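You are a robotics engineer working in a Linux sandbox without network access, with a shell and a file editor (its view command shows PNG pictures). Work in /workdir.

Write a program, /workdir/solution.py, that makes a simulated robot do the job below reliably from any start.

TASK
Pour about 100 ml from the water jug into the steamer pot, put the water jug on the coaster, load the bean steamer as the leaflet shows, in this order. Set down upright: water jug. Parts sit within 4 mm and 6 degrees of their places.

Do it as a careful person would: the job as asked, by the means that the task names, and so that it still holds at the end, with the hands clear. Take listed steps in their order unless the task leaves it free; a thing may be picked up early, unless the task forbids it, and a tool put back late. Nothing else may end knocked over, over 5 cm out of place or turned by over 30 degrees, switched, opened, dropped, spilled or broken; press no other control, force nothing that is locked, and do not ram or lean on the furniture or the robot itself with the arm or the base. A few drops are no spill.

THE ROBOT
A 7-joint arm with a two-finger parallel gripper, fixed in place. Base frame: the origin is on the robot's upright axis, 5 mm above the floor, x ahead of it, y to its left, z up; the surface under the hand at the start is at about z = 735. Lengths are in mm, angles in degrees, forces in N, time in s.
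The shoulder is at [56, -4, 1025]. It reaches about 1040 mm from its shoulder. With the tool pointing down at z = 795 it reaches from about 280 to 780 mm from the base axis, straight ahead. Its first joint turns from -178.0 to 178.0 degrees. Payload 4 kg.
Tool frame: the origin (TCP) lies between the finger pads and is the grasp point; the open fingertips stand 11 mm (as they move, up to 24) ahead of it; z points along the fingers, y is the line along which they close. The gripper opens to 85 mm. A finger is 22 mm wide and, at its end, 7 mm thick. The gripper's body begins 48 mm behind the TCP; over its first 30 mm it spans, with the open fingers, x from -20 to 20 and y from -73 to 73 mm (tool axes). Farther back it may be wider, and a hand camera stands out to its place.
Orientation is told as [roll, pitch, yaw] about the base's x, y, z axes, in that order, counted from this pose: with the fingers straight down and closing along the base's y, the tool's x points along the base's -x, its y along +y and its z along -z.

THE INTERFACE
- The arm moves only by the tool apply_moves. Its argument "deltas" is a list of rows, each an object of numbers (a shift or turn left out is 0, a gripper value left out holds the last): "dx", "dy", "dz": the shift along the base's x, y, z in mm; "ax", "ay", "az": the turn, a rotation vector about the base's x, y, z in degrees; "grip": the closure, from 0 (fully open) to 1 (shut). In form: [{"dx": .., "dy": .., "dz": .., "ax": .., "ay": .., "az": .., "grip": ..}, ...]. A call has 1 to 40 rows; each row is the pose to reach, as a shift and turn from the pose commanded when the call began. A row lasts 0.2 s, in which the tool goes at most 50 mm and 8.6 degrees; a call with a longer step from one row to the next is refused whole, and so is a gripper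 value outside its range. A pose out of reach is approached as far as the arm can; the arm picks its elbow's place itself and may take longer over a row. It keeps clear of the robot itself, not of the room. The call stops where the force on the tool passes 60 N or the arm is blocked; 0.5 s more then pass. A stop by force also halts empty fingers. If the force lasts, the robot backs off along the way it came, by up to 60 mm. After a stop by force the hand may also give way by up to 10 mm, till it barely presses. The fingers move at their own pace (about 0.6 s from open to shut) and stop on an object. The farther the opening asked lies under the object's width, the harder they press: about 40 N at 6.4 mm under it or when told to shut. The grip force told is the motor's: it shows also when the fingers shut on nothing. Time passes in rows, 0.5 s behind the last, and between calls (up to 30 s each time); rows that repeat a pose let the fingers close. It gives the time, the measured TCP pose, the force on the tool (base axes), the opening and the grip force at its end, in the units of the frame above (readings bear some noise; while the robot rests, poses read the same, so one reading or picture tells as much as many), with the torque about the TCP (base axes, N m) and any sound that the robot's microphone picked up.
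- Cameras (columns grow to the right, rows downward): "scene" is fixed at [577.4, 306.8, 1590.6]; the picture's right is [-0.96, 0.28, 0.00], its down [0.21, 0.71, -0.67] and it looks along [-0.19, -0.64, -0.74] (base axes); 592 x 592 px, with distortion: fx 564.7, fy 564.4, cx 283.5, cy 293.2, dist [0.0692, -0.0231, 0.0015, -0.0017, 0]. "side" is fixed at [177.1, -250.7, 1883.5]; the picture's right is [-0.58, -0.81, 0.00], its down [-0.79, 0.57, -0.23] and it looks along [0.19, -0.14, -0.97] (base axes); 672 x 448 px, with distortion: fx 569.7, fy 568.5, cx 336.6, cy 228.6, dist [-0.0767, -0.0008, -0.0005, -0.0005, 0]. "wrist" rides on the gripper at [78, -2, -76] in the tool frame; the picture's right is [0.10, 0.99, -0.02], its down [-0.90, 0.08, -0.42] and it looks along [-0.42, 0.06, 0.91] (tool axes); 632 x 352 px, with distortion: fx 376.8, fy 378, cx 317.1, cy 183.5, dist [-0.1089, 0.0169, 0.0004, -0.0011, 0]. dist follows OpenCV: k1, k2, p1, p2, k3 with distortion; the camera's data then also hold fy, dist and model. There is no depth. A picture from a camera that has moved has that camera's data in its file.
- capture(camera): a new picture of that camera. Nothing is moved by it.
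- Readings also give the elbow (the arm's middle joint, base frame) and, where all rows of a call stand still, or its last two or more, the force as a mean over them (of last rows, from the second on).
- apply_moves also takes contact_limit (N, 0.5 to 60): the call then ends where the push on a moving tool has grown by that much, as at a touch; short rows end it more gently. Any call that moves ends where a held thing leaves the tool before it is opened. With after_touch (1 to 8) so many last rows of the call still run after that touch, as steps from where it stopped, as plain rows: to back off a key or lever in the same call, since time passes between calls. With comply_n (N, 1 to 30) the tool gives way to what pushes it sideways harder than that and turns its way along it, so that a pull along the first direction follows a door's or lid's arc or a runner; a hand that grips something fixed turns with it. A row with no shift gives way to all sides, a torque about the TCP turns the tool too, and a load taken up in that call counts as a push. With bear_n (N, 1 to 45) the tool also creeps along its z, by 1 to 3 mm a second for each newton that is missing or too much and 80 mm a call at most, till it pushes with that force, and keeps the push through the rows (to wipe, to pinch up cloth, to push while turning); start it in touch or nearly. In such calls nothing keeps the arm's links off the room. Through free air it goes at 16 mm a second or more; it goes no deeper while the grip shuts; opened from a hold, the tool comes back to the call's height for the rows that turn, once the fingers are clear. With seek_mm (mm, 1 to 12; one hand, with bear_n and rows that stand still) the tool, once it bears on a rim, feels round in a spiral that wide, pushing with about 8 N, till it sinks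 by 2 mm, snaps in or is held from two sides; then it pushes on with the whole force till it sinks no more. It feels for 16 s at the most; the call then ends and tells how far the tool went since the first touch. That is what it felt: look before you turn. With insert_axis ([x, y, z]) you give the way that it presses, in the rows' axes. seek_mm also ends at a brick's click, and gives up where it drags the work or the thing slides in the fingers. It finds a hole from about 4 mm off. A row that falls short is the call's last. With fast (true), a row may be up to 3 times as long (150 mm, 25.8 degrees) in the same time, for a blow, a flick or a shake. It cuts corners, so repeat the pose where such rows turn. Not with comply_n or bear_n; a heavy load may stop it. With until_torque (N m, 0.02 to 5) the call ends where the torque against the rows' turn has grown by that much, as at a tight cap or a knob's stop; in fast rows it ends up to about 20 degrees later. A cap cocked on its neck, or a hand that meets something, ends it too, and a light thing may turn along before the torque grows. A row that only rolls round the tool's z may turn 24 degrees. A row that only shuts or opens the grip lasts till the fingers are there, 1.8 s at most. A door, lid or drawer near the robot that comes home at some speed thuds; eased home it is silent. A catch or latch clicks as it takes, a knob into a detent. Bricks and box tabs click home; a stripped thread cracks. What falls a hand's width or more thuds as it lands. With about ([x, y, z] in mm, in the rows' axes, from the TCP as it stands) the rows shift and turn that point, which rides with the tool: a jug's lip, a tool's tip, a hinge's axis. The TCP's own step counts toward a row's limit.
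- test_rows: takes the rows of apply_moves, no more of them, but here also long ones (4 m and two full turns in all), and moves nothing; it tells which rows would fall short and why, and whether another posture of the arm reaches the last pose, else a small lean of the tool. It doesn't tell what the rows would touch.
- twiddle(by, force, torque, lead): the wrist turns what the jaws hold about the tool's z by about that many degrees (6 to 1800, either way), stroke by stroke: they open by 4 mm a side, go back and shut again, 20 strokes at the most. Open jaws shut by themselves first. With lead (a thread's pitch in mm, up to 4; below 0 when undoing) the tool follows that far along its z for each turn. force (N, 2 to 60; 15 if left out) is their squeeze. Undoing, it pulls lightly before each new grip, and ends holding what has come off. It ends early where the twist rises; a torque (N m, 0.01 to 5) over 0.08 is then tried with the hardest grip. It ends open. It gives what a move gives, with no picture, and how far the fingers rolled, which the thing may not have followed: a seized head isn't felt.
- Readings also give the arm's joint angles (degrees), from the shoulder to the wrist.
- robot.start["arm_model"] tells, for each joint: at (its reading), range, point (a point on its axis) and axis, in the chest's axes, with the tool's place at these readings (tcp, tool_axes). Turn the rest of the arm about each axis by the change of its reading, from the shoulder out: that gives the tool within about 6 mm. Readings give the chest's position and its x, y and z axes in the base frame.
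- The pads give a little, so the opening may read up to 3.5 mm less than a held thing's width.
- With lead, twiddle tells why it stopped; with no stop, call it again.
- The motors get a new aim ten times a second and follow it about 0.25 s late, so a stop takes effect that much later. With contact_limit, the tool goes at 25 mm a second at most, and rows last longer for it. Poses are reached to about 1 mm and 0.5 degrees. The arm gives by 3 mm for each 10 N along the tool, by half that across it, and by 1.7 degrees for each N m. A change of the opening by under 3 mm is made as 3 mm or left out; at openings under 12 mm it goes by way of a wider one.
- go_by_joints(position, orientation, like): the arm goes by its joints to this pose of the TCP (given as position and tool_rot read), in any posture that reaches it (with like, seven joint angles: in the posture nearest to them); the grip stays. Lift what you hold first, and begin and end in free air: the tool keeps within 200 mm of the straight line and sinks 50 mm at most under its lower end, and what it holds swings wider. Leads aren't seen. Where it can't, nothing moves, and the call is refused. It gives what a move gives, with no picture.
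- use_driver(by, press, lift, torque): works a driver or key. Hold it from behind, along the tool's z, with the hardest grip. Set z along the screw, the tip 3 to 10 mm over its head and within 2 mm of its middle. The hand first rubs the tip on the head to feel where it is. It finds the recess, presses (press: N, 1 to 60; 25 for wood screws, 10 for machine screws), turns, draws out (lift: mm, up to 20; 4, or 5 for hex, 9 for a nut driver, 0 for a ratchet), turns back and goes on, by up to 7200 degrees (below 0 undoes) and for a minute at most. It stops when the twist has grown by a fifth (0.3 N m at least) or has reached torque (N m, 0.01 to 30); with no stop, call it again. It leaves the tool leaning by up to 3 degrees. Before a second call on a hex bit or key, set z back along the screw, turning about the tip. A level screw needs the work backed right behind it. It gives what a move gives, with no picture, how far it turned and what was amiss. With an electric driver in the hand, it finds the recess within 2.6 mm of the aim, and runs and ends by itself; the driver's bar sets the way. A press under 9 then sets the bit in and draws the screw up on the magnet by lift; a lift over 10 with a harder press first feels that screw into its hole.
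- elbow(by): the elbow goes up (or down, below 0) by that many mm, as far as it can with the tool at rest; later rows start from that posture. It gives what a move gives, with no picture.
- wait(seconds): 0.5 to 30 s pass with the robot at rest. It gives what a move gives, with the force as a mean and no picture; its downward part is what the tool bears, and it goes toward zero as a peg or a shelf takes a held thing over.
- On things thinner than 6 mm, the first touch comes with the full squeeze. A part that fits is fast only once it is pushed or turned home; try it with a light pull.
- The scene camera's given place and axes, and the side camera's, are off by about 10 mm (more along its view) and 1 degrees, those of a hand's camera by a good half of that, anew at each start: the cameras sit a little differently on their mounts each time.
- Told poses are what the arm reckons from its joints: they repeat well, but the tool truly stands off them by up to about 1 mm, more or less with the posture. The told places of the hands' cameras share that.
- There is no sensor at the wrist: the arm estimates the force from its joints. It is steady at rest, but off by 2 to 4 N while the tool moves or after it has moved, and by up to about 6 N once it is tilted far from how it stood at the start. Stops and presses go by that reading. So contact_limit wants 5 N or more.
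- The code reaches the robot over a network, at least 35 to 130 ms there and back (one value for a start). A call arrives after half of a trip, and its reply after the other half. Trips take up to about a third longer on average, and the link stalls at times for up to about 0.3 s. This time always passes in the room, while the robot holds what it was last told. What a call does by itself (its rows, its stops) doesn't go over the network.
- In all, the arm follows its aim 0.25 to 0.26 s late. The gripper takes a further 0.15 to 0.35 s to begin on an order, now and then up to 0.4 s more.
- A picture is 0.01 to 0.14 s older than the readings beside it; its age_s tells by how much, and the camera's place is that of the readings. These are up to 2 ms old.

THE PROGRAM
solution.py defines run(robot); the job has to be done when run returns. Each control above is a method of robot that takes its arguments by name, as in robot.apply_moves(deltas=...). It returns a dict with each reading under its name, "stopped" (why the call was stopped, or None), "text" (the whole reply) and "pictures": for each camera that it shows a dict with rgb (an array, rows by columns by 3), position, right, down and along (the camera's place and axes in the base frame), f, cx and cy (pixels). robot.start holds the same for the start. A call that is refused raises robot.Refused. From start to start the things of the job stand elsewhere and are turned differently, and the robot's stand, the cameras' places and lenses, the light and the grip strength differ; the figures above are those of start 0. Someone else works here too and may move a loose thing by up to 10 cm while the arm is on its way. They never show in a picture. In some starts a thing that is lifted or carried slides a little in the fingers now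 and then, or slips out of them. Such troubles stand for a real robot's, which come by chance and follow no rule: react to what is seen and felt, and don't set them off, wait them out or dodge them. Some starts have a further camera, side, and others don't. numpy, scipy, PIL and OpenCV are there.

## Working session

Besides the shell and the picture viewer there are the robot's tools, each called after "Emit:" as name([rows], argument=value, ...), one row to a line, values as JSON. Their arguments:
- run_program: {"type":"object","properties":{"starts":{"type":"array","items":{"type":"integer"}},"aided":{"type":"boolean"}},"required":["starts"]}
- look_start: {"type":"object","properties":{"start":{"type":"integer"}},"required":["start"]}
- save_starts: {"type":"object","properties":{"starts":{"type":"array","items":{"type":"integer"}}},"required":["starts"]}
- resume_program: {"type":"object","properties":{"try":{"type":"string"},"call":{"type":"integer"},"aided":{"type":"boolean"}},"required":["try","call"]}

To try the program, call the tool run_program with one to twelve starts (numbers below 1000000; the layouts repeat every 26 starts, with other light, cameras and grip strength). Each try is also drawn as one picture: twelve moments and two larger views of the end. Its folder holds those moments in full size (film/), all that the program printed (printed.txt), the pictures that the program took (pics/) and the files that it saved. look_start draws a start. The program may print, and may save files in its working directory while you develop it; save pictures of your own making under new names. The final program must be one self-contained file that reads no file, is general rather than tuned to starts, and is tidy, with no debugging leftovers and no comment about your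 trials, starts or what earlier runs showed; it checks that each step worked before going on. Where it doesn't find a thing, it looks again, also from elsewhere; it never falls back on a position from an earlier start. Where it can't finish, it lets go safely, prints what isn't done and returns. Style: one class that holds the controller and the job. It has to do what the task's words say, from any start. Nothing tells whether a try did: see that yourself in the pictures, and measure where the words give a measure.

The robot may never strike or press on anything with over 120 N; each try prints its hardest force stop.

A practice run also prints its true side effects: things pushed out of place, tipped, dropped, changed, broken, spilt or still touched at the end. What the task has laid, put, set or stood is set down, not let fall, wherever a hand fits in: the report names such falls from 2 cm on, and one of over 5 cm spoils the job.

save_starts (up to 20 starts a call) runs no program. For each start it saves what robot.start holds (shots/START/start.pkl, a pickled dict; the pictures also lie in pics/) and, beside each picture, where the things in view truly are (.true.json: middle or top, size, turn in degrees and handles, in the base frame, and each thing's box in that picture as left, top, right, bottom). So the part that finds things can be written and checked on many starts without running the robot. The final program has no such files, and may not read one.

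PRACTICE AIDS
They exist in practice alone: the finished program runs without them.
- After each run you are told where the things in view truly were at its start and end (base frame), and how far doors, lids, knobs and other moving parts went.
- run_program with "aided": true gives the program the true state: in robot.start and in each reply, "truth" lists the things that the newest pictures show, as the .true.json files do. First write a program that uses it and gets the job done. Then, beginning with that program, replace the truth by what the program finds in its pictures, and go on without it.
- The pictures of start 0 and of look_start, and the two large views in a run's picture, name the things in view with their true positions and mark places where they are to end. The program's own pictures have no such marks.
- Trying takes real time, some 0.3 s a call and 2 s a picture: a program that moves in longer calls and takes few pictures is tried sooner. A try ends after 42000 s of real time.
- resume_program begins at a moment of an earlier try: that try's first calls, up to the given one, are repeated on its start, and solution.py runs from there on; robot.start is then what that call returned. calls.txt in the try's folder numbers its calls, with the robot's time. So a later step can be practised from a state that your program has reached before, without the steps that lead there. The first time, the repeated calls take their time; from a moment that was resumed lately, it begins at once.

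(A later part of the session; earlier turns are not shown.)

```bash
cd /workdir && wc dev/*.py && cat dev/job.py
```

```text
    32    124   2288 dev/aidhead.py
  1593   9877  82410 dev/all.py
    46    148   2528 dev/base0.py
    51    179   2868 dev/base1.py
    11     41    836 dev/beans.py
     7     25    472 dev/build.py
   125    596   4870 dev/core.py
    74    361   4848 dev/debug.py
    13     32    579 dev/ed.py
     5     41    497 dev/exp.py
   105    781   5013 dev/grasps.py
   419   2588  23841 dev/job.py
   183   1202  10837 dev/looks.py
    17     66    898 dev/mont.py
   278   1624  14801 dev/motion.py
   106    592   5312 dev/motion_old.py
     9     35    494 dev/moves.py
    42    155   2584 dev/off.py
    10     27    528 dev/rel.py
    27     36   1029 dev/run1.py
    36     93   2183 dev/run2.py
    45    176   3710 dev/run3.py
    23     62   1291 dev/run4.py
    28     70   1704 dev/run5.py
    10     25    490 dev/run6.py
   384   2435  17986 dev/things.py
    99    651   5062 dev/vision.py
  3778  22042 199959 total

    # ------------------------------------------------------------ making room

    def bundle_choice(self, name, upright=False, **changed):
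        """The arguments of the best grasp of a bundle; upright allows only those fit for loading."""
        bundle = self.things[name]
        choices = []
        for angle in (0, 180) if upright else (0, 180, 90, -90):
            twist = abs(wrap(bundle.yaw + angle - self.azimuth(bundle.middle))) / 180
            for pitch in (0,) if upright else (0, 10, -10, 20, -20, 30, -30, 40, -40, 48):
                for roll in (0,) if upright else (0, 8, -8) if angle % 180 else (0, 8, -8, 16, -16):
                    choices.append((twist + abs(pitch) / 10 + abs(roll) / 4 + angle % 180 / 45, (angle, pitch, roll)))
        return self.choose(name, bundle_grasp, choices, **changed)

    def take_bundle(self, name, view, arguments):
        """Grip a bundle and lift it clear. In the basket, the dividers hide too much of it for a closer fit."""
        bundle = self.things[name]
        if self.in_basket(bundle.middle):
            self.take(name, bundle_grasp, arguments, partial(confirmed, model=SHADED_BUNDLE, thing=bundle))
            self.glide(self.position + 40 * UP, speed=40)
        else:
            self.take(name, bundle_grasp, arguments, lambda close: refit_bundle([view, close], bundle))
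            self.glide(self.position + 15 * UP - 25 * self.axes[:, 2], speed=40)

    def free_place(self, name, grasp):
        """A middle and yaw on the open table, to which a grasp can take a bundle."""
        bundle = self.things[name]
        posts = np.vstack([self.posts((name,)), self.board, np.r_[self.things["coaster"].middle, 85]])
        spots = [at_height(self.shoulder + radius * heading(self.azimuth(self.things["pot"].middle) + angle),
                           self.table + BUNDLE_HEIGHT)
                 for radius in range(560, 330, -20) for angle in range(-30, 46, 5)]
        start = self.above(grasp.position, grasp.axes), grasp.axes
        for spot in sorted(spots, key=lambda spot: -min(floor_room(np.r_[spot, 30][None], posts), 55)):
            for swing in (0, 30, -30, 60, -60, 90, -90, 120, -120):
                yaw = bundle.yaw + self.azimuth(spot) - self.azimuth(bundle.middle) + swing
                there = carried(grasp, bundle, spot, yaw)
                way = self.arc(start, (self.above(there.position, there.axes), there.axes), np.linspace(0.1, 1, 10))
                if self.room_for(name, there) > 10 and all(self.posture(*pose) is not None for pose in way):
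                    return spot, yaw
        raise RuntimeError(f"there is no free place for the {name}")

    def shift_bundle(self, name, view):
        """Move a bundle to the open table, where the hand can take it from straight above."""
        arguments = self.bundle_choice(name)
        self.take_bundle(name, view, arguments)
        bundle = self.things[name]
        spot, yaw = self.free_place(name, self.held)
        self.set_down(carried(self.held, bundle, spot, yaw))
        self.things[name] = bundle._replace(middle=spot, yaw=yaw)

    def make_room(self, **changed):
        """Shift the bundles that would be under things in their new places, or shut in by them."""
        new_posts = np.vstack([posts_of(*item) for item in changed.items()])
        for name in BUNDLES:
            blocking = floor_room(posts_of(name, self.things[name]), new_posts[:1]) < 3
            if (blocking or self.bundle_choice(name, **changed) is None) and self.bundle_choice(name):
                self.shift_bundle(name, self.locate(name)[1])

    # ------------------------------------------------------------ the water

    def side_room(self, grasp):
        """Room for a side grasp of the jug. The wrist has to stay on the side away from the wall."""
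        slant = wrap(bearing(grasp.axes[:, 2]) - self.azimuth(grasp.position))
        return self.room_for("jug", grasp) if -60 < slant < 30 else -100.0

    def inspect_jug(self):
        """Locate the jug; the first time, also read how much water it holds."""
        jug, view = self.locate("jug")
        if self.water_at_start is None:
            views = [view, self.look(jug.middle + 50 * UP, 230, lean=24)]
            level, clearness = water_level(views, settle(views, JUG, jug.middle, jug.yaw, "xyza").middle, lowest=20.0)
            if clearness < 0.05:
                raise RuntimeError("the water's level can't be read")
            self.water_at_start = water_volume(level)
        return jug

    def grip_jug(self, grasp_of, arguments):
        jug = self.things["jug"]
        self.take("jug", grasp_of, arguments, lambda view: settle([view], JUG, jug.middle, jug.yaw))

    def turn_jug(self, jug):
        """Take the jug round its body and turn it on the spot, so that its handle can be reached."""
        plans = []
        for angle in (55, 45, 35, -35, -45, -55):
            grasp = body_grasp(jug, angle)
            for slant in (0, 8, -8, 16, -16, 22, -22):
                turned = jug._replace(yaw=self.azimuth(jug.middle) - 90 + slant)
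                room = min(map(self.side_room, (grasp, body_grasp(turned, angle), handle_grasp(turned))))
                plans.append((min(room, 12) - abs(slant) / 10, angle, turned))
        room, angle, turned = max(plans, key=lambda plan: plan[0])
        self.grip_jug(body_grasp, (angle,) if room > 0 else None)
        there = carried(self.held, self.things["jug"], turned.middle, turned.yaw)
        self.glide(self.position + 10 * UP, speed=20)
        self.glide(there.position + 10 * UP, there.axes, spin=18)
        self.lower(there.position, there.axes, speed=6)
        self.release()
        self.things["jug"] = turned

    def parked_jug(self):
        """The jug as it is to stand on the coaster. The nearer that is, the more the hand has to come in aslant."""
        middle = self.things["coaster"].middle + 6 * UP
        jugs = [Sighting(middle, self.azimuth(middle) - 90 + slant, 1.0)
                for slant in (-5, -15, -25, -35, 5, -45, -55, 15, -65)]
        return max(jugs, key=lambda jug: min(self.side_room(handle_grasp(jug)), 12))

    def take_jug(self):
        self.locate("coaster")
        self.make_room(jug=self.parked_jug())
        jug = self.inspect_jug()
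        if self.side_room(handle_grasp(jug)) < 4:
            self.turn_jug(jug)
            self.inspect_jug()
        self.grip_jug(handle_grasp, ())
        self.glide(self.position + 30 * UP, speed=30)

    def glance(self, name):
        """With the jug in hand, look past it to see where the pot or the coaster is now. Gives the picture."""
        places, fit, _, _ = ROUND_THINGS[name]
        for _ in range(4):
            known = self.things[name].middle
            axes = turn([0, 0, self.azimuth(known) - 25 - bearing(self.held.axes[:, 2])]) @ self.held.axes
            sights = [axes @ self.camera_axes @ [0.45, rise, 1] for rise in (0.15, 0.05, -0.05, -0.15)]
            stands = [known + sight * 310 / sight[2] - axes @ self.camera_place for sight in sights]
            stand = next((stand for stand in stands if self.posture(stand, axes) is not None), stands[-1])
            self.travel(stand, axes, **GENTLY)
            view = self.snap()
            nearby = [near for near in places([view], level_grid(known, 200, 2.0)) if level_distance(near, known) < 125]
            seen = max((fit([view], near) for near in [known] + nearby[:2]), key=lambda fit: fit.quality)
            if seen.quality < 0.25:
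                break
            if level_distance(seen.middle, known) < 4:
                return view
            self.things[name] = seen
        raise RuntimeError(f"the {name} isn't where it was seen")

    def pouring_poses(self, lip, yaw, tilts):
        """Tool poses that keep the jug's spout low over the pot, and its base over the pot as well, for the drips."""
        pot, poses = self.things["pot"].middle, []
        for tilt in tilts:
            axes = (turn(-tilt * heading(yaw)) @ turn([0, 0, yaw - self.things["jug"].yaw - 90]) @ self.held.axes)
            base = 70 + np.interp(tilt, [0, 20, 52, 62, 75], [35, 15, -10, -5, 6])
            height = base + max(JUG_HEIGHT * np.cos(np.radians(tilt)) - 13 * np.sin(np.radians(tilt)), 8)
            poses.append((pot + 28 * heading(yaw + 90) + height * UP - axes @ lip, axes))
        return poses

    def bring_jug_over_pot(self):
        """Gives the spout's place in the tool frame and the hand's yaw. Looks twice if the pot doesn't show below."""
        for _ in range(2):
            jug = self.seen_in_hand("jug", JUG, self.glance("pot"))
            lip = self.axes.T @ (jug.middle - 46 * heading(jug.yaw) + JUG_HEIGHT * UP - self.position)
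            pot = self.things["pot"]
            yaw = min(self.azimuth(pot.middle) - np.array([20, 30, 40, 50, 60]),
                      key=lambda yaw: sum(self.posture(*pose) is None
                                          for pose in self.pouring_poses(lip, yaw, range(0, 81, 10))))
            self.travel(*self.pouring_poses(lip, yaw, [0])[0], **GENTLY)
            seen = settle([self.snap()], POT, pot.middle, pot.yaw)
            if seen.quality > 0.12 and level_distance(seen.middle, pot.middle) < 6:
                break
        return lip, yaw

    def tip_jug(self, lip, yaw, keep):
        """Tip the jug so far that it keeps so many millilitres, and right it again."""
        tilts = np.arange(88.0, 5.0, -0.5)
        brim, last = np.interp([self.water_at_start + 25, keep], [volume_kept(tilt) for tilt in tilts], tilts)
        flowing = np.r_[brim + (last - brim) * eased(3.2), np.full(9, last), last + (brim - last) * eased(1.4)]
        for part in (brim * eased(brim / 16), flowing, np.r_[np.full(5, brim), brim * (1 - eased(brim / 20))]):
            self.follow(self.pouring_poses(lip, yaw, part))
        self.reading = self.robot.wait(seconds=2.0)

    def pour(self):
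        self.locate("pot")
        self.take_jug()
        keep = self.water_at_start - PORTION
        for _ in range(3):
            self.tip_jug(*self.bring_jug_over_pot(), keep)
            views = [self.snap(), self.glance("pot")]
            level, clearness = max((water_level([view], self.seen_in_hand("jug", JUG, view).middle, 4.0) for view in views),
                                   key=lambda pair: pair[1])
            missing = PORTION - self.water_at_start + water_volume(level)
            if missing < 8 or clearness < 0.06:
                return
            keep -= min(missing, 12)
        raise RuntimeError("too little water came out")

    def park_jug(self):
        """Stand the jug on the coaster, and again if it is then seen off the middle."""
        for limit in (3.0, 4.0, 10.0):
            if not self.held:
                self.take_jug()
            self.glance("coaster")
            goal = self.parked_jug()
            there = carried(self.held, self.things["jug"], goal.middle, goal.yaw)
            self.travel(there.position + 35 * UP, there.axes, **GENTLY)
            position = self.position + goal.middle - self.seen_in_hand("jug", JUG, self.snap()).middle
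            self.glide(position + 18 * UP, there.axes, speed=30)
            if self.lower(position, there.axes, over=8.0) > 12:
                raise RuntimeError("something is in the way on the coaster")
            self.release()
            self.things["jug"] = goal
            jug, view = self.locate("jug")
            if level_distance(jug.middle, settle([view], COASTER, self.things["coaster"].middle).middle) < limit:
                return
        raise RuntimeError("the jug isn't in the middle of the coaster")

    # ------------------------------------------------------------ the steamer

    def stack_basket(self):
        """Set the basket on the pot, with their handles in line."""
        if self.things["basket"].middle[2] < self.table + 30:
            pot, _ = self.locate("pot")
            self.make_room(basket=pot._replace(middle=pot.middle + 60 * UP))
        pot, (basket, _) = self.things["pot"], self.locate("basket")
        azimuth = self.azimuth(basket.middle)
        choices = [(abs(wrap(basket.yaw + angle - azimuth - 135)) / 90 + abs(wrap(basket.yaw + angle + side - azimuth)) / 90
                    + pitch / 3, (angle, side, pitch))
                   for angle in (45, 135, -45, -135) for side in (90, -90) for pitch in (0, 12, 24)]
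        self.take("basket", wall_grasp, self.choose("basket", wall_grasp, choices),
                  lambda view: fit_basket(view, basket.middle, 30, basket.yaw))
        basket = self.things["basket"]
        goal = Sighting(pot.middle + 60 * UP, basket.yaw + wrap(pot.yaw - basket.yaw, 180), 1.0)
        there = carried(self.held, basket, goal.middle, goal.yaw)
        self.glide(self.position + 30 * UP, speed=30)
        self.travel(there.position + 30 * UP, there.axes, **GENTLY)
        for _ in range(2):
            view = self.snap()
            floor = goal.middle + (self.position[2] - there.position[2] + 4) * UP
            holes = match_holes(view, floor[2], floor, 30, least=20)
            if holes is None:
                raise RuntimeError("the basket sits badly in the fingers")
            middle, axes = pattern_pose(view, holes, floor[2])
            yaw = bearing(axes[:, 0])
            swing = turn([0, 0, yaw + wrap(goal.yaw - yaw, 90)]) @ axes.T
            there = there._replace(position=goal.middle + 4 * UP + swing @ (self.position - middle), axes=swing @ self.axes)
            self.glide(there.position + 18 * UP, there.axes, speed=40)
        if abs(self.lower(there.position, there.axes, over=7.0)) > 5:
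            raise RuntimeError("the basket didn't sink into the pot")
        self.release()
        self.things["basket"] = goal
        basket, _ = self.locate("basket")
        if np.linalg.norm(basket.middle - goal.middle) > 3.5 or abs(wrap(basket.yaw - goal.yaw, 180)) > 4:
            raise RuntimeError("the basket sits askew on the pot")

    def press(self, point, yaw):
        """Press on a point with the shut fingertips. Tells how far above the point they were stopped."""
        position, axes = point + fingertip(0) * UP, tool_axes(yaw)
        self.glide(position + 32 * UP, axes)
        if self.opening > 2:
            self.set_opening(0)
        height = self.lower(position, axes, speed=14, force=10.0)
        self.glide(position + 32 * UP, axes)
        return height

    def lower_divider(self, name, angle):
        """Lower the held divider into its guides; where it catches, try a little to either side. Gives its place."""
        divider = self.lined_up(name)
        for aside in (0.0, 0.0, 2.5, -2.5):
            basket = self.things["basket"]
            azimuth = self.azimuth(basket.middle)
            yaw = azimuth + wrap(basket.yaw + angle - azimuth, 180)
            there = carried(self.held, divider, basket.middle + SEATS[name] * UP, yaw)
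            self.travel(there.position + 75 * UP, there.axes)
            view = self.snap()
            fresh = fit_basket(view, basket.middle, near_yaw=basket.yaw)
            if fresh is None:
                raise RuntimeError(f"the {name} isn't over the basket")
            self.things["basket"] = fresh
            goal = Sighting(fresh.middle + SEATS[name] * UP, yaw + fresh.yaw - basket.yaw, 1.0)
            slide = self.slide_seen(divider, divider_end_model(DIVIDERS[name]), view)
            there = carried(self.held, divider, goal.middle + (aside - slide) * heading(goal.yaw), goal.yaw)
            self.glide(there.position + 66 * UP, there.axes, speed=60)
            if self.lower(there.position, there.axes, over=6.0, speed=14, force=8.0) < 24:
                return goal
            self.glide(there.position + 66 * UP, speed=40)
        raise RuntimeError(f"the {name} doesn't go into its guides")

    def insert_divider(self, name, angle):
        """Slide a divider into the basket's guides, at an angle to the handles, and feel that both ends are down."""
        divider, _ = self.locate(name)
        choices = [(abs(wrap(divider.yaw + end - self.azimuth(divider.middle))) / 90 + abs(pitch) / 4, (end, pitch))
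                   for end in (0, 180) for pitch in (0, 8, -8, 16, -16, 24, 32)]
        arguments = min(choices)[1] if self.in_basket(divider.middle) else self.choose(name, divider_grasp, choices)
        self.take(name, divider_grasp, arguments, partial(confirmed, model=divider_model(DIVIDERS[name]), thing=divider))
        self.glide(self.position + 30 * UP, speed=30)
        goal = self.lower_divider(name, angle)
        self.release()
        heights = [self.press(goal.middle + along * heading(goal.yaw), goal.yaw) for along in (35, -35)]
        if max(heights) > 2:
            heights = [self.press(goal.middle + along * heading(goal.yaw), goal.yaw) for along in (0, 35, -35)][1:]
        self.things[name] = goal._replace(middle=goal.middle + np.mean(heights) * UP)
        if max(np.abs(heights)) > 3:
            raise RuntimeError(f"the {name} isn't down in its guides")
        self.divided = all(self.in_basket(self.things[other].middle) for other in DIVIDERS)

    def see_basket(self, view):
        """Where a picture shows the basket, once the dividers are in."""
        basket = fit_divided_basket(view, *self.things["basket"][:2])
        if basket is None:
            raise RuntimeError("the basket isn't where it was seen")
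        self.things["basket"] = basket
        return basket

    def bundle_place(self, angle):
        """A bundle as it is to lie along the basket's wall, with the yaw that is handier for the arm."""
        basket = self.things["basket"]
        azimuth, outward = self.azimuth(basket.middle), basket.yaw + angle
        return Sighting(basket.middle + BUNDLE_RING * heading(outward) + (4 + BUNDLE_HEIGHT) * UP,
                        azimuth + wrap(outward + 90 - azimuth, 180), 1.0)

    def laying_pose(self, name, angle):
        """The tool's pose that has the held bundle in its place."""
        goal, yaw, _ = self.bundle_place(angle)
        axes = tool_axes(yaw, 0, lean_in_basket(self.things["basket"], goal, yaw))
        return goal + axes @ self.held.axes.T @ (self.held.position - self.lined_up(name).middle), axes

    def lay_bundle(self, name, angle):
        """Lower the held bundle into its quarter; where it catches, allow for how it is seen in the fingers."""
        for share in (0.0, 0.6, 1.0):
            position, axes = self.laying_pose(name, angle)
            self.travel(position + 68 * UP, axes)
            view, known = self.snap(), self.things["basket"]
            if level_distance(self.see_basket(view).middle, known.middle) < 2:
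                self.things["basket"] = known
            position, axes = self.laying_pose(name, angle)
            position -= share * self.slide_seen(self.lined_up(name), BUNDLE, view) * axes[:, 0]
            self.glide(position + 64 * UP, axes, speed=60)
            if self.lower(position, axes, speed=15, force=6.0) < 10:
                self.release(29.0)
                self.things[name] = self.bundle_place(angle)
                return
        raise RuntimeError(f"the {name} doesn't go down into its quarter")

    def check_bundles(self):
        """See that no bundle was pushed aside by a later one."""
        view = self.locate("basket")[1]
        for name, angle in BUNDLES.items():
            goal = self.bundle_place(angle)
            seen = settle([view], SHADED_BUNDLE, goal.middle, goal.yaw, "xya")
            if seen.quality < 0.2 or level_distance(seen.middle, goal.middle) > 3 or abs(seen.yaw - goal.yaw) > 4.5:
                self.load_bundle(name, angle)

    def load_bundle(self, name, angle):
        """Lay a bundle in the quarter at an angle to the handles, and lay it anew till it is seen in its place."""
        for _ in range(5):
            bundle, view = self.locate(name)
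            if self.in_basket(bundle.middle):
                basket = self.see_basket(view)
                goal = self.bundle_place(angle)
                if level_distance(bundle.middle, goal.middle) < 2.3 and abs(wrap(bundle.yaw - goal.yaw, 180)) < 3.5:
                    return
                end = 180 * (abs(wrap(bundle.yaw - self.azimuth(bundle.middle))) > 90)
                self.take_bundle(name, view, (end, 0, lean_in_basket(basket, bundle.middle, bundle.yaw + end), 30.0))
            elif self.bundle_choice(name, upright=True):
                self.take_bundle(name, view, self.bundle_choice(name, upright=True))
            else:
                self.shift_bundle(name, view)
                continue
            self.lay_bundle(name, angle)
        raise RuntimeError(f"the {name} doesn't stay in its place")

    def close_lid(self):
        """Put the lid on, feel that it is down, and see that it is in the middle."""
        lid, _ = self.locate("lid")
        choices = [(pitch / 5 + abs(slant) / 45, (self.azimuth(lid.middle) + slant, pitch))
                   for slant in (0, 45, -45, 90) for pitch in (0, 8, 16, 24, 32)]
        self.take("lid", knob_grasp, self.choose("lid", knob_grasp, choices), lambda view: fit_lid([view], lid.middle))
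        self.glide(self.position + 30 * UP, speed=30)
        lid, basket = self.things["lid"], self.things["basket"]
        yaw = lid.yaw + self.azimuth(basket.middle) - self.azimuth(lid.middle)
        there = carried(self.held, lid, basket.middle + SEATS["lid"] * UP, yaw)
        self.travel(there.position + 32 * UP, there.axes, **GENTLY)
        view = self.snap()
        seen = fit_divided_basket(view, basket.middle, basket.yaw)
        if seen and level_distance(seen.middle, basket.middle) > 3:
            basket = self.things["basket"] = seen
        goal = basket.middle + SEATS["lid"] * UP
        position = self.position + goal - self.seen_in_hand("lid", LID, view).middle
        self.glide(position + 22 * UP, there.axes, speed=40)
        if self.lower(position, there.axes, over=7.0) > 16:
            raise RuntimeError("the lid doesn't go down on the basket")
        self.release()
        height = self.press(goal + 58 * UP, self.azimuth(goal))
        self.things["lid"] = lid._replace(middle=goal + height * UP)
        lid, _ = self.locate("lid")
        if abs(height) > 2.5 or level_distance(lid.middle, goal) > 3.5:
            raise RuntimeError("the lid sits askew")

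    # ------------------------------------------------------------ the job

    def attempt(self, what, step):
        for _ in range(4):
            try:
                step()
                return True
            except (RuntimeError, self.robot.Refused) as trouble:
                print(f"Trying to {what}: {trouble}.")
                self.let_go()
        return False

    def steps(self):
        return [("calibrate the camera", self.calibrate_camera), ("find the things", self.find_things),
                ("pour the water", self.pour), ("put the jug on the coaster", self.park_jug),
                ("set the basket on the pot", self.stack_basket),
                *((f"put in the {name}", partial(self.insert_divider, name, angle))
                  for name, angle in zip(DIVIDERS, (90, 0))),
                *((f"lay in the {name}", partial(self.load_bundle, name, angle)) for name, angle in BUNDLES.items()),
                ("check the bundles", self.check_bundles),
                ("put on the lid", self.close_lid)]

    def run(self):
        steps = self.steps()
        for index, (what, step) in enumerate(steps):
            if not self.attempt(what, step):
                print("Not done: " + "; ".join(what for what, _ in steps[index:]) + ".")
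                return
        print("The water is poured, the jug is on the coaster and the steamer is loaded.")


def run(robot):
    BeanSteamerJob(robot).run()
```

```bash
cd /workdir && cat dev/motion.py
```

```text
class BeanSteamerJob:
    """Pours the water, parks the jug and loads the steamer. A step that goes wrong raises RuntimeError."""

    def __init__(self, robot):
        self.robot = robot
        self.reading = robot.start
        model = robot.start["arm_model"]
        points = np.array(robot.start["chest position"]) + np.array(model["point"] + [model["tcp"]])
        self.shoulder = at_height(points[0], points[1, 2])
        self.links = np.linalg.norm(np.diff(points[[1, 3, 5, 7]], axis=0), axis=1)
        wrist, scene = (make_view(robot.start["pictures"][name]) for name in ("wrist", "scene"))
        self.camera_place = self.axes.T @ (wrist["origin"] - self.position)
        self.camera_axes = self.axes.T @ wrist["axes"]
        self.mount_error = np.zeros(6)
        self.table = 740.0
        self.ahead = self.azimuth(on_plane(scene, [scene["lens"][:2, 2]], self.table)[0])
        self.overview = []
        self.things = {}
        self.fixtures = np.zeros((1, 4))
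        self.board = None
        self.held = None
        self.water_at_start = None
        self.divided = False

    # ------------------------------------------------------------ the arm

    @property
    def position(self):
        return pose_of(self.reading)[0]

    @property
    def axes(self):
        return pose_of(self.reading)[1]

    @property
    def opening(self):
        return self.reading["grip_width"]

    def azimuth(self, point):
        return bearing(np.asarray(point) - self.shoulder)

    def posture(self, position, axes):
        """Elbow-up joint angles for a pose, or None where they come near a limit or the wrist is nearly straight."""
        upper, fore, hand = self.links
        wrist = position - hand * axes[:, 2] - self.shoulder
        span = np.linalg.norm(wrist)
        q4 = np.arccos(np.clip((span ** 2 - upper ** 2 - fore ** 2) / (2 * upper * fore), -1, 1))
        q2 = np.arccos(wrist[2] / span) - np.arctan2(fore * np.sin(q4), upper + fore * np.cos(q4))
        q1, q2, q4 = bearing(wrist), np.degrees(q2), np.degrees(q4)
        rest = turn([0, -q2 - q4, 0]) @ turn([0, 0, -q1]) @ axes @ np.diag([-1.0, -1.0, 1.0])
        bend = 1 if axes[2, 2] < -0.5 else -1
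        q5 = -bearing(bend * rest[:2, 2])
        q6 = np.degrees(np.arccos(np.clip(rest[2, 2], -1, 1)))
        q7 = -bearing(bend * rest[2, :2] * [-1, 1])
        if not (18 < q4 < 138 and abs(q5) < max(115, 50 + q6) and 10 < q6 < 112 and abs(q7) < 160):
            return None
        return np.array([q1, q2, 0.0, q4, q5, bend * q6, q7])

    def follow(self, poses, **options):
        """Run through poses, one to a row. With a contact_limit it tells whether it touched; other stops raise."""
        start, start_axes = self.position, self.axes
        for first in range(0, len(poses), 40):
            chunk = poses[first:first + 40]
            rows = [dict(zip(("dx", "dy", "dz", "ax", "ay", "az"),
                             map(float, np.r_[position - start, turn_vector(axes @ start_axes.T)])))
                    for position, axes in chunk]
            self.reading = self.robot.apply_moves(deltas=rows, **options)
            start, start_axes = chunk[-1]
            self.check_hold()
            if self.reading["stopped"] and "contact_limit" in options:
                return True
            if self.reading["stopped"] or np.linalg.norm(self.position - start) > 15:
                raise RuntimeError(f"a move ended early ({self.reading['stopped'] or 'out of reach'})")
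        return False

    def glide(self, position, axes=None, speed=120.0, spin=30.0, **options):
        """Go straight to a pose, easing in and out."""
        start, start_axes = self.position, self.axes
        shift = position - start
        swing = np.zeros(3) if axes is None else turn_vector(axes @ start_axes.T)
        seconds = max(np.linalg.norm(shift) / speed, np.linalg.norm(swing) / spin)
        return self.follow([(start + f * shift, turn(f * swing) @ start_axes) for f in eased(seconds)], **options)

    def feel(self, position, axes, slack, speed, force=7.0):
        """Go toward a pose and tell whether that ended at a touch.

        The force reading wavers, so a touch more than slack short of the pose counts only if it comes twice.
        """
        before = np.inf
        while self.glide(position, axes, speed=speed, contact_limit=force):
            short = np.linalg.norm(position - self.position)
            if short < slack or short > before - 2:
                return True
            before = short
            self.glide(self.position + 6 * (self.position - position) / short, speed=20)
        return False

    def polar(self, position, axes):
        """A pose as azimuth, radius, height, yaw from the azimuth and the two parts of the tool's lean."""
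        tip_axis = np.cross(-UP, axes[:, 2])
        lean = np.degrees(np.arctan2(np.linalg.norm(tip_axis), -axes[2, 2]))
        swing = tip_axis / max(np.linalg.norm(tip_axis), 1e-9) * lean
        yaw = bearing((turn(-swing) @ axes)[:, 0])
        azimuth = self.azimuth(position)
        return np.r_[azimuth, level_distance(position, self.shoulder), position[2], wrap(yaw - azimuth),
                     (turn([0, 0, -yaw]) @ swing)[:2]]

    def arc(self, start, end, shares):
        """Poses on an arc round the shoulder, on which the hand turns the way that its joint allows."""
        first, last = self.polar(*start), self.polar(*end)
        return [(at_height(self.shoulder + radius * heading(azimuth), z),
                 turn([0, 0, azimuth + yaw]) @ turn([lean_x, lean_y, 0]) @ tool_axes(0))
                for azimuth, radius, z, yaw, lean_x, lean_y in first + np.outer(shares, last - first)]

    def sweep(self, position, axes, speed, spin):
        ends = (self.position, self.axes), (position, axes)
        probes = self.arc(*ends, np.linspace(0, 1, 11))
        seconds = 10 * max(max(np.linalg.norm(b[0] - a[0]) / speed, np.linalg.norm(turn_vector(b[1] @ a[1].T)) / spin)
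                           for a, b in zip(probes, probes[1:]))
        self.follow(self.arc(*ends, eased(seconds)))

    def go_by_joints(self, position, axes):
        orientation = Rotation.from_matrix(axes @ TOOL_DOWN).as_euler("xyz", degrees=True)
        self.reading = self.robot.go_by_joints(position=position.tolist(), orientation=orientation.tolist(),
                                               like=self.posture(position, axes).tolist())
        if self.reading["stopped"]:
            raise RuntimeError(f"a move ended early ({self.reading['stopped']})")

    def raise_elbow(self):
        if abs(self.reading["joint angles"][2]) > 12:
            with suppress(self.robot.Refused):
                self.reading = self.robot.elbow(by=200)

    def above(self, position, axes):
        """The point at crossing height over a position, drawn in as far as reach and room to turn the hand require."""
        high = at_height(position, max(position[2], self.table + (215 if axes[2, 2] < -0.5 else 165)))
        inward = [high - distance * heading(self.azimuth(position)) for distance in range(0, 170, 10)]
        return next((point for point in inward
                     if self.posture(point, axes) is not None and hand_room(point, axes, 85.0, self.fixtures) > 60), high)

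    def travel(self, position, axes, speed=200.0, spin=36.0):
        """Go up, across and down to a pose. An empty hand changes its posture on the way where it has to."""
        start, end = (self.above(self.position, self.axes), self.axes), (self.above(position, axes), axes)
        if np.linalg.norm(start[0] - self.position) > 5:
            self.glide(start[0], speed=0.7 * speed)
        joints = [self.posture(*pose) for pose in self.arc(start, end, np.linspace(0, 1, 9))]
        smooth = (all(q is not None for q in joints)
                  and np.abs(np.diff([self.reading["joint angles"]] + joints, axis=0)).max() < 70)
        if smooth or self.held or joints[-1] is None:
            self.sweep(*end, speed, spin)
        else:
            self.go_by_joints(*end)
        self.raise_elbow()
        if np.linalg.norm(position - self.position) > 1.5:
            self.glide(position, axes, speed=0.65 * speed)

    def room_on_way(self, position, axes, opening, posts, hover=0.0):
        """The hand's least room on its way down to a pose; negative where the arm can't go that way."""
        near = position - hover * axes[:, 2]
        way = np.vstack([np.linspace(position, near, 5), np.linspace(near, self.above(near, axes), 4)[1:]])
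        if any(self.posture(point, axes) is None for point in way[[0, 4, 7]]):
            return -100.0
        return min(hand_room(point, axes, opening, posts) for point in way)

    def posts(self, without=(), **changed):
        return np.vstack([self.fixtures] + [posts_of(name, thing) for name, thing in {**self.things, **changed}.items()
                                            if name not in without])

    # ------------------------------------------------------------ the hand

    def set_opening(self, width):
        self.reading = self.robot.apply_moves(deltas=[{"grip": float(np.clip(1 - width / 85.0, 0, 1))}])

    def check_hold(self):
        if self.held and self.opening < self.held.squeeze + 1.0:
            self.held = None
            raise RuntimeError("it slipped out of the fingers")

    def room_for(self, name, grasp, **changed):
        """The hand's room when it takes a thing or sets it down. The coaster is too flat to be in the way."""
        position, axes, opening = grasp[:3]
        posts = self.posts((name, "coaster"), **changed)
        return min(self.room_on_way(position, axes, opening, posts, HOVER),
                   hand_room(position + way_out(axes), axes, opening, posts))

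    def choose(self, name, grasp_of, choices, **changed):
        """Of (cost, arguments of grasp_of) pairs, the arguments of the cheapest grasp that has room; or None."""
        best, least = None, np.inf
        for cost, arguments in sorted(choices):
            if cost >= least:
                break
            room = self.room_for(name, grasp_of(self.things[name], *arguments), **changed)
            if room > 2 and cost + max(8 - room, 0) < least:
                best, least = arguments, cost + max(8 - room, 0)
        return best

    def take(self, name, grasp_of, arguments, refit):
        """Hover before a thing, see that it is still there, and grip it."""
        if arguments is None:
            raise RuntimeError(f"there is no room to grip the {name}")
        grasp = grasp_of(self.things[name], *arguments)
        self.set_opening(grasp.opening)
        self.travel(grasp.position - HOVER * grasp.axes[:, 2], grasp.axes)
        fresh = refit(self.snap())
        if fresh is None or fresh.quality < 0.15 or level_distance(fresh.middle, self.things[name].middle) > 5:
            raise RuntimeError(f"the {name} isn't where it was seen")
        self.things[name] = fresh
        grasp = grasp_of(fresh, *arguments)
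        self.glide(grasp.position - 0.75 * HOVER * grasp.axes[:, 2], grasp.axes, speed=50)
        if self.feel(grasp.position, grasp.axes, slack=3.0, speed=20):
            if np.linalg.norm(self.position - grasp.position) > 6:
                raise RuntimeError(f"the hand met something on its way to the {name}")
            self.glide(self.position + UP)
        self.set_opening(grasp.squeeze)
        if abs(self.opening - grasp.width) > 3.2:
            self.set_opening(grasp.opening)
            raise RuntimeError(f"the fingers didn't close on the {name}")
        self.held = grasp._replace(position=self.position, axes=self.axes)

    def pose_in_hand(self, thing, view):
        """The held thing's middle and axes when a picture was taken, if it hasn't slid since it was gripped."""
        position, axes = view["pose"]
        swing = axes @ self.held.axes.T
        return position + swing @ (thing.middle - self.held.position), swing @ turn([0, 0, thing.yaw])

    def seen_in_hand(self, name, model, view):
        """The held upright thing where a picture shows it; it may have slid between the pads."""
        middle, axes = self.pose_in_hand(self.things[name], view)
        starts = sorted((middle + view["pose"][1] @ [x, 0, z] for x in range(-16, 17, 2) for z in range(-16, 17, 2)),
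                        key=partial(agreement, [view], widened(model), axes=axes))
        seen = max((settle([view], model, start, bearing(axes[:, 0]), "xyza") for start in starts[-4:]),
                   key=lambda fit: fit.quality)
        if seen.quality < 0.13:
            raise RuntimeError(f"the {name} sits badly in the fingers")
        return seen

    def lined_up(self, name):
        """A held divider or bundle, as the pads lined it up when they closed on it."""
        middle, (along, across, _) = self.things[name].middle, self.held.axes.T
        return Sighting(middle + across * (across @ (self.held.position - middle)), bearing(along), 1.0)

    def slide_seen(self, thing, model, view):
        """How far a picture shows a held divider or bundle to have slid along itself."""
        middle, axes = self.pose_in_hand(thing, view)
        slide = max(np.arange(-14, 14, 0.25), key=lambda x: agreement([view], model, middle + x * axes[:, 0], axes))
        return slide if abs(slide) > 1.7 else 0.0

    def lower(self, position, axes, over=4.0, speed=10.0, force=7.0):
        """Lower a held thing till it is borne. Tells how far above the position that was."""
        self.feel(position - over * UP, axes, over + 3, speed, force)
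        return self.position[2] - position[2]

    def release(self, opening=None):
        opening, self.held = opening or self.held.opening, None
        self.set_opening(opening)
        self.glide(self.position + way_out(self.axes), speed=35)

    def set_down(self, grasp, **pace):
        """Carry the held thing to where the tool has a grasp's pose, and leave it there."""
        self.travel(grasp.position + 40 * UP, grasp.axes, **pace)
        self.lower(grasp.position, grasp.axes, over=10.0)
        self.release()

    def let_go(self):
        """After a failed step: put a held thing back where it was taken, and get the hand clear."""
        with suppress(RuntimeError, self.robot.Refused):
            if self.held:
                self.glide(self.position + 30 * UP, speed=30)
                self.set_down(self.held, speed=100, spin=20)
        with suppress(RuntimeError, self.robot.Refused):
            if self.held:
                self.lower(at_height(self.position, self.held.position[2]), self.axes, speed=20)
                self.release()
            else:
                self.glide(self.position + way_out(self.axes), speed=35)
            self.glide(self.above(self.position, self.axes))
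```

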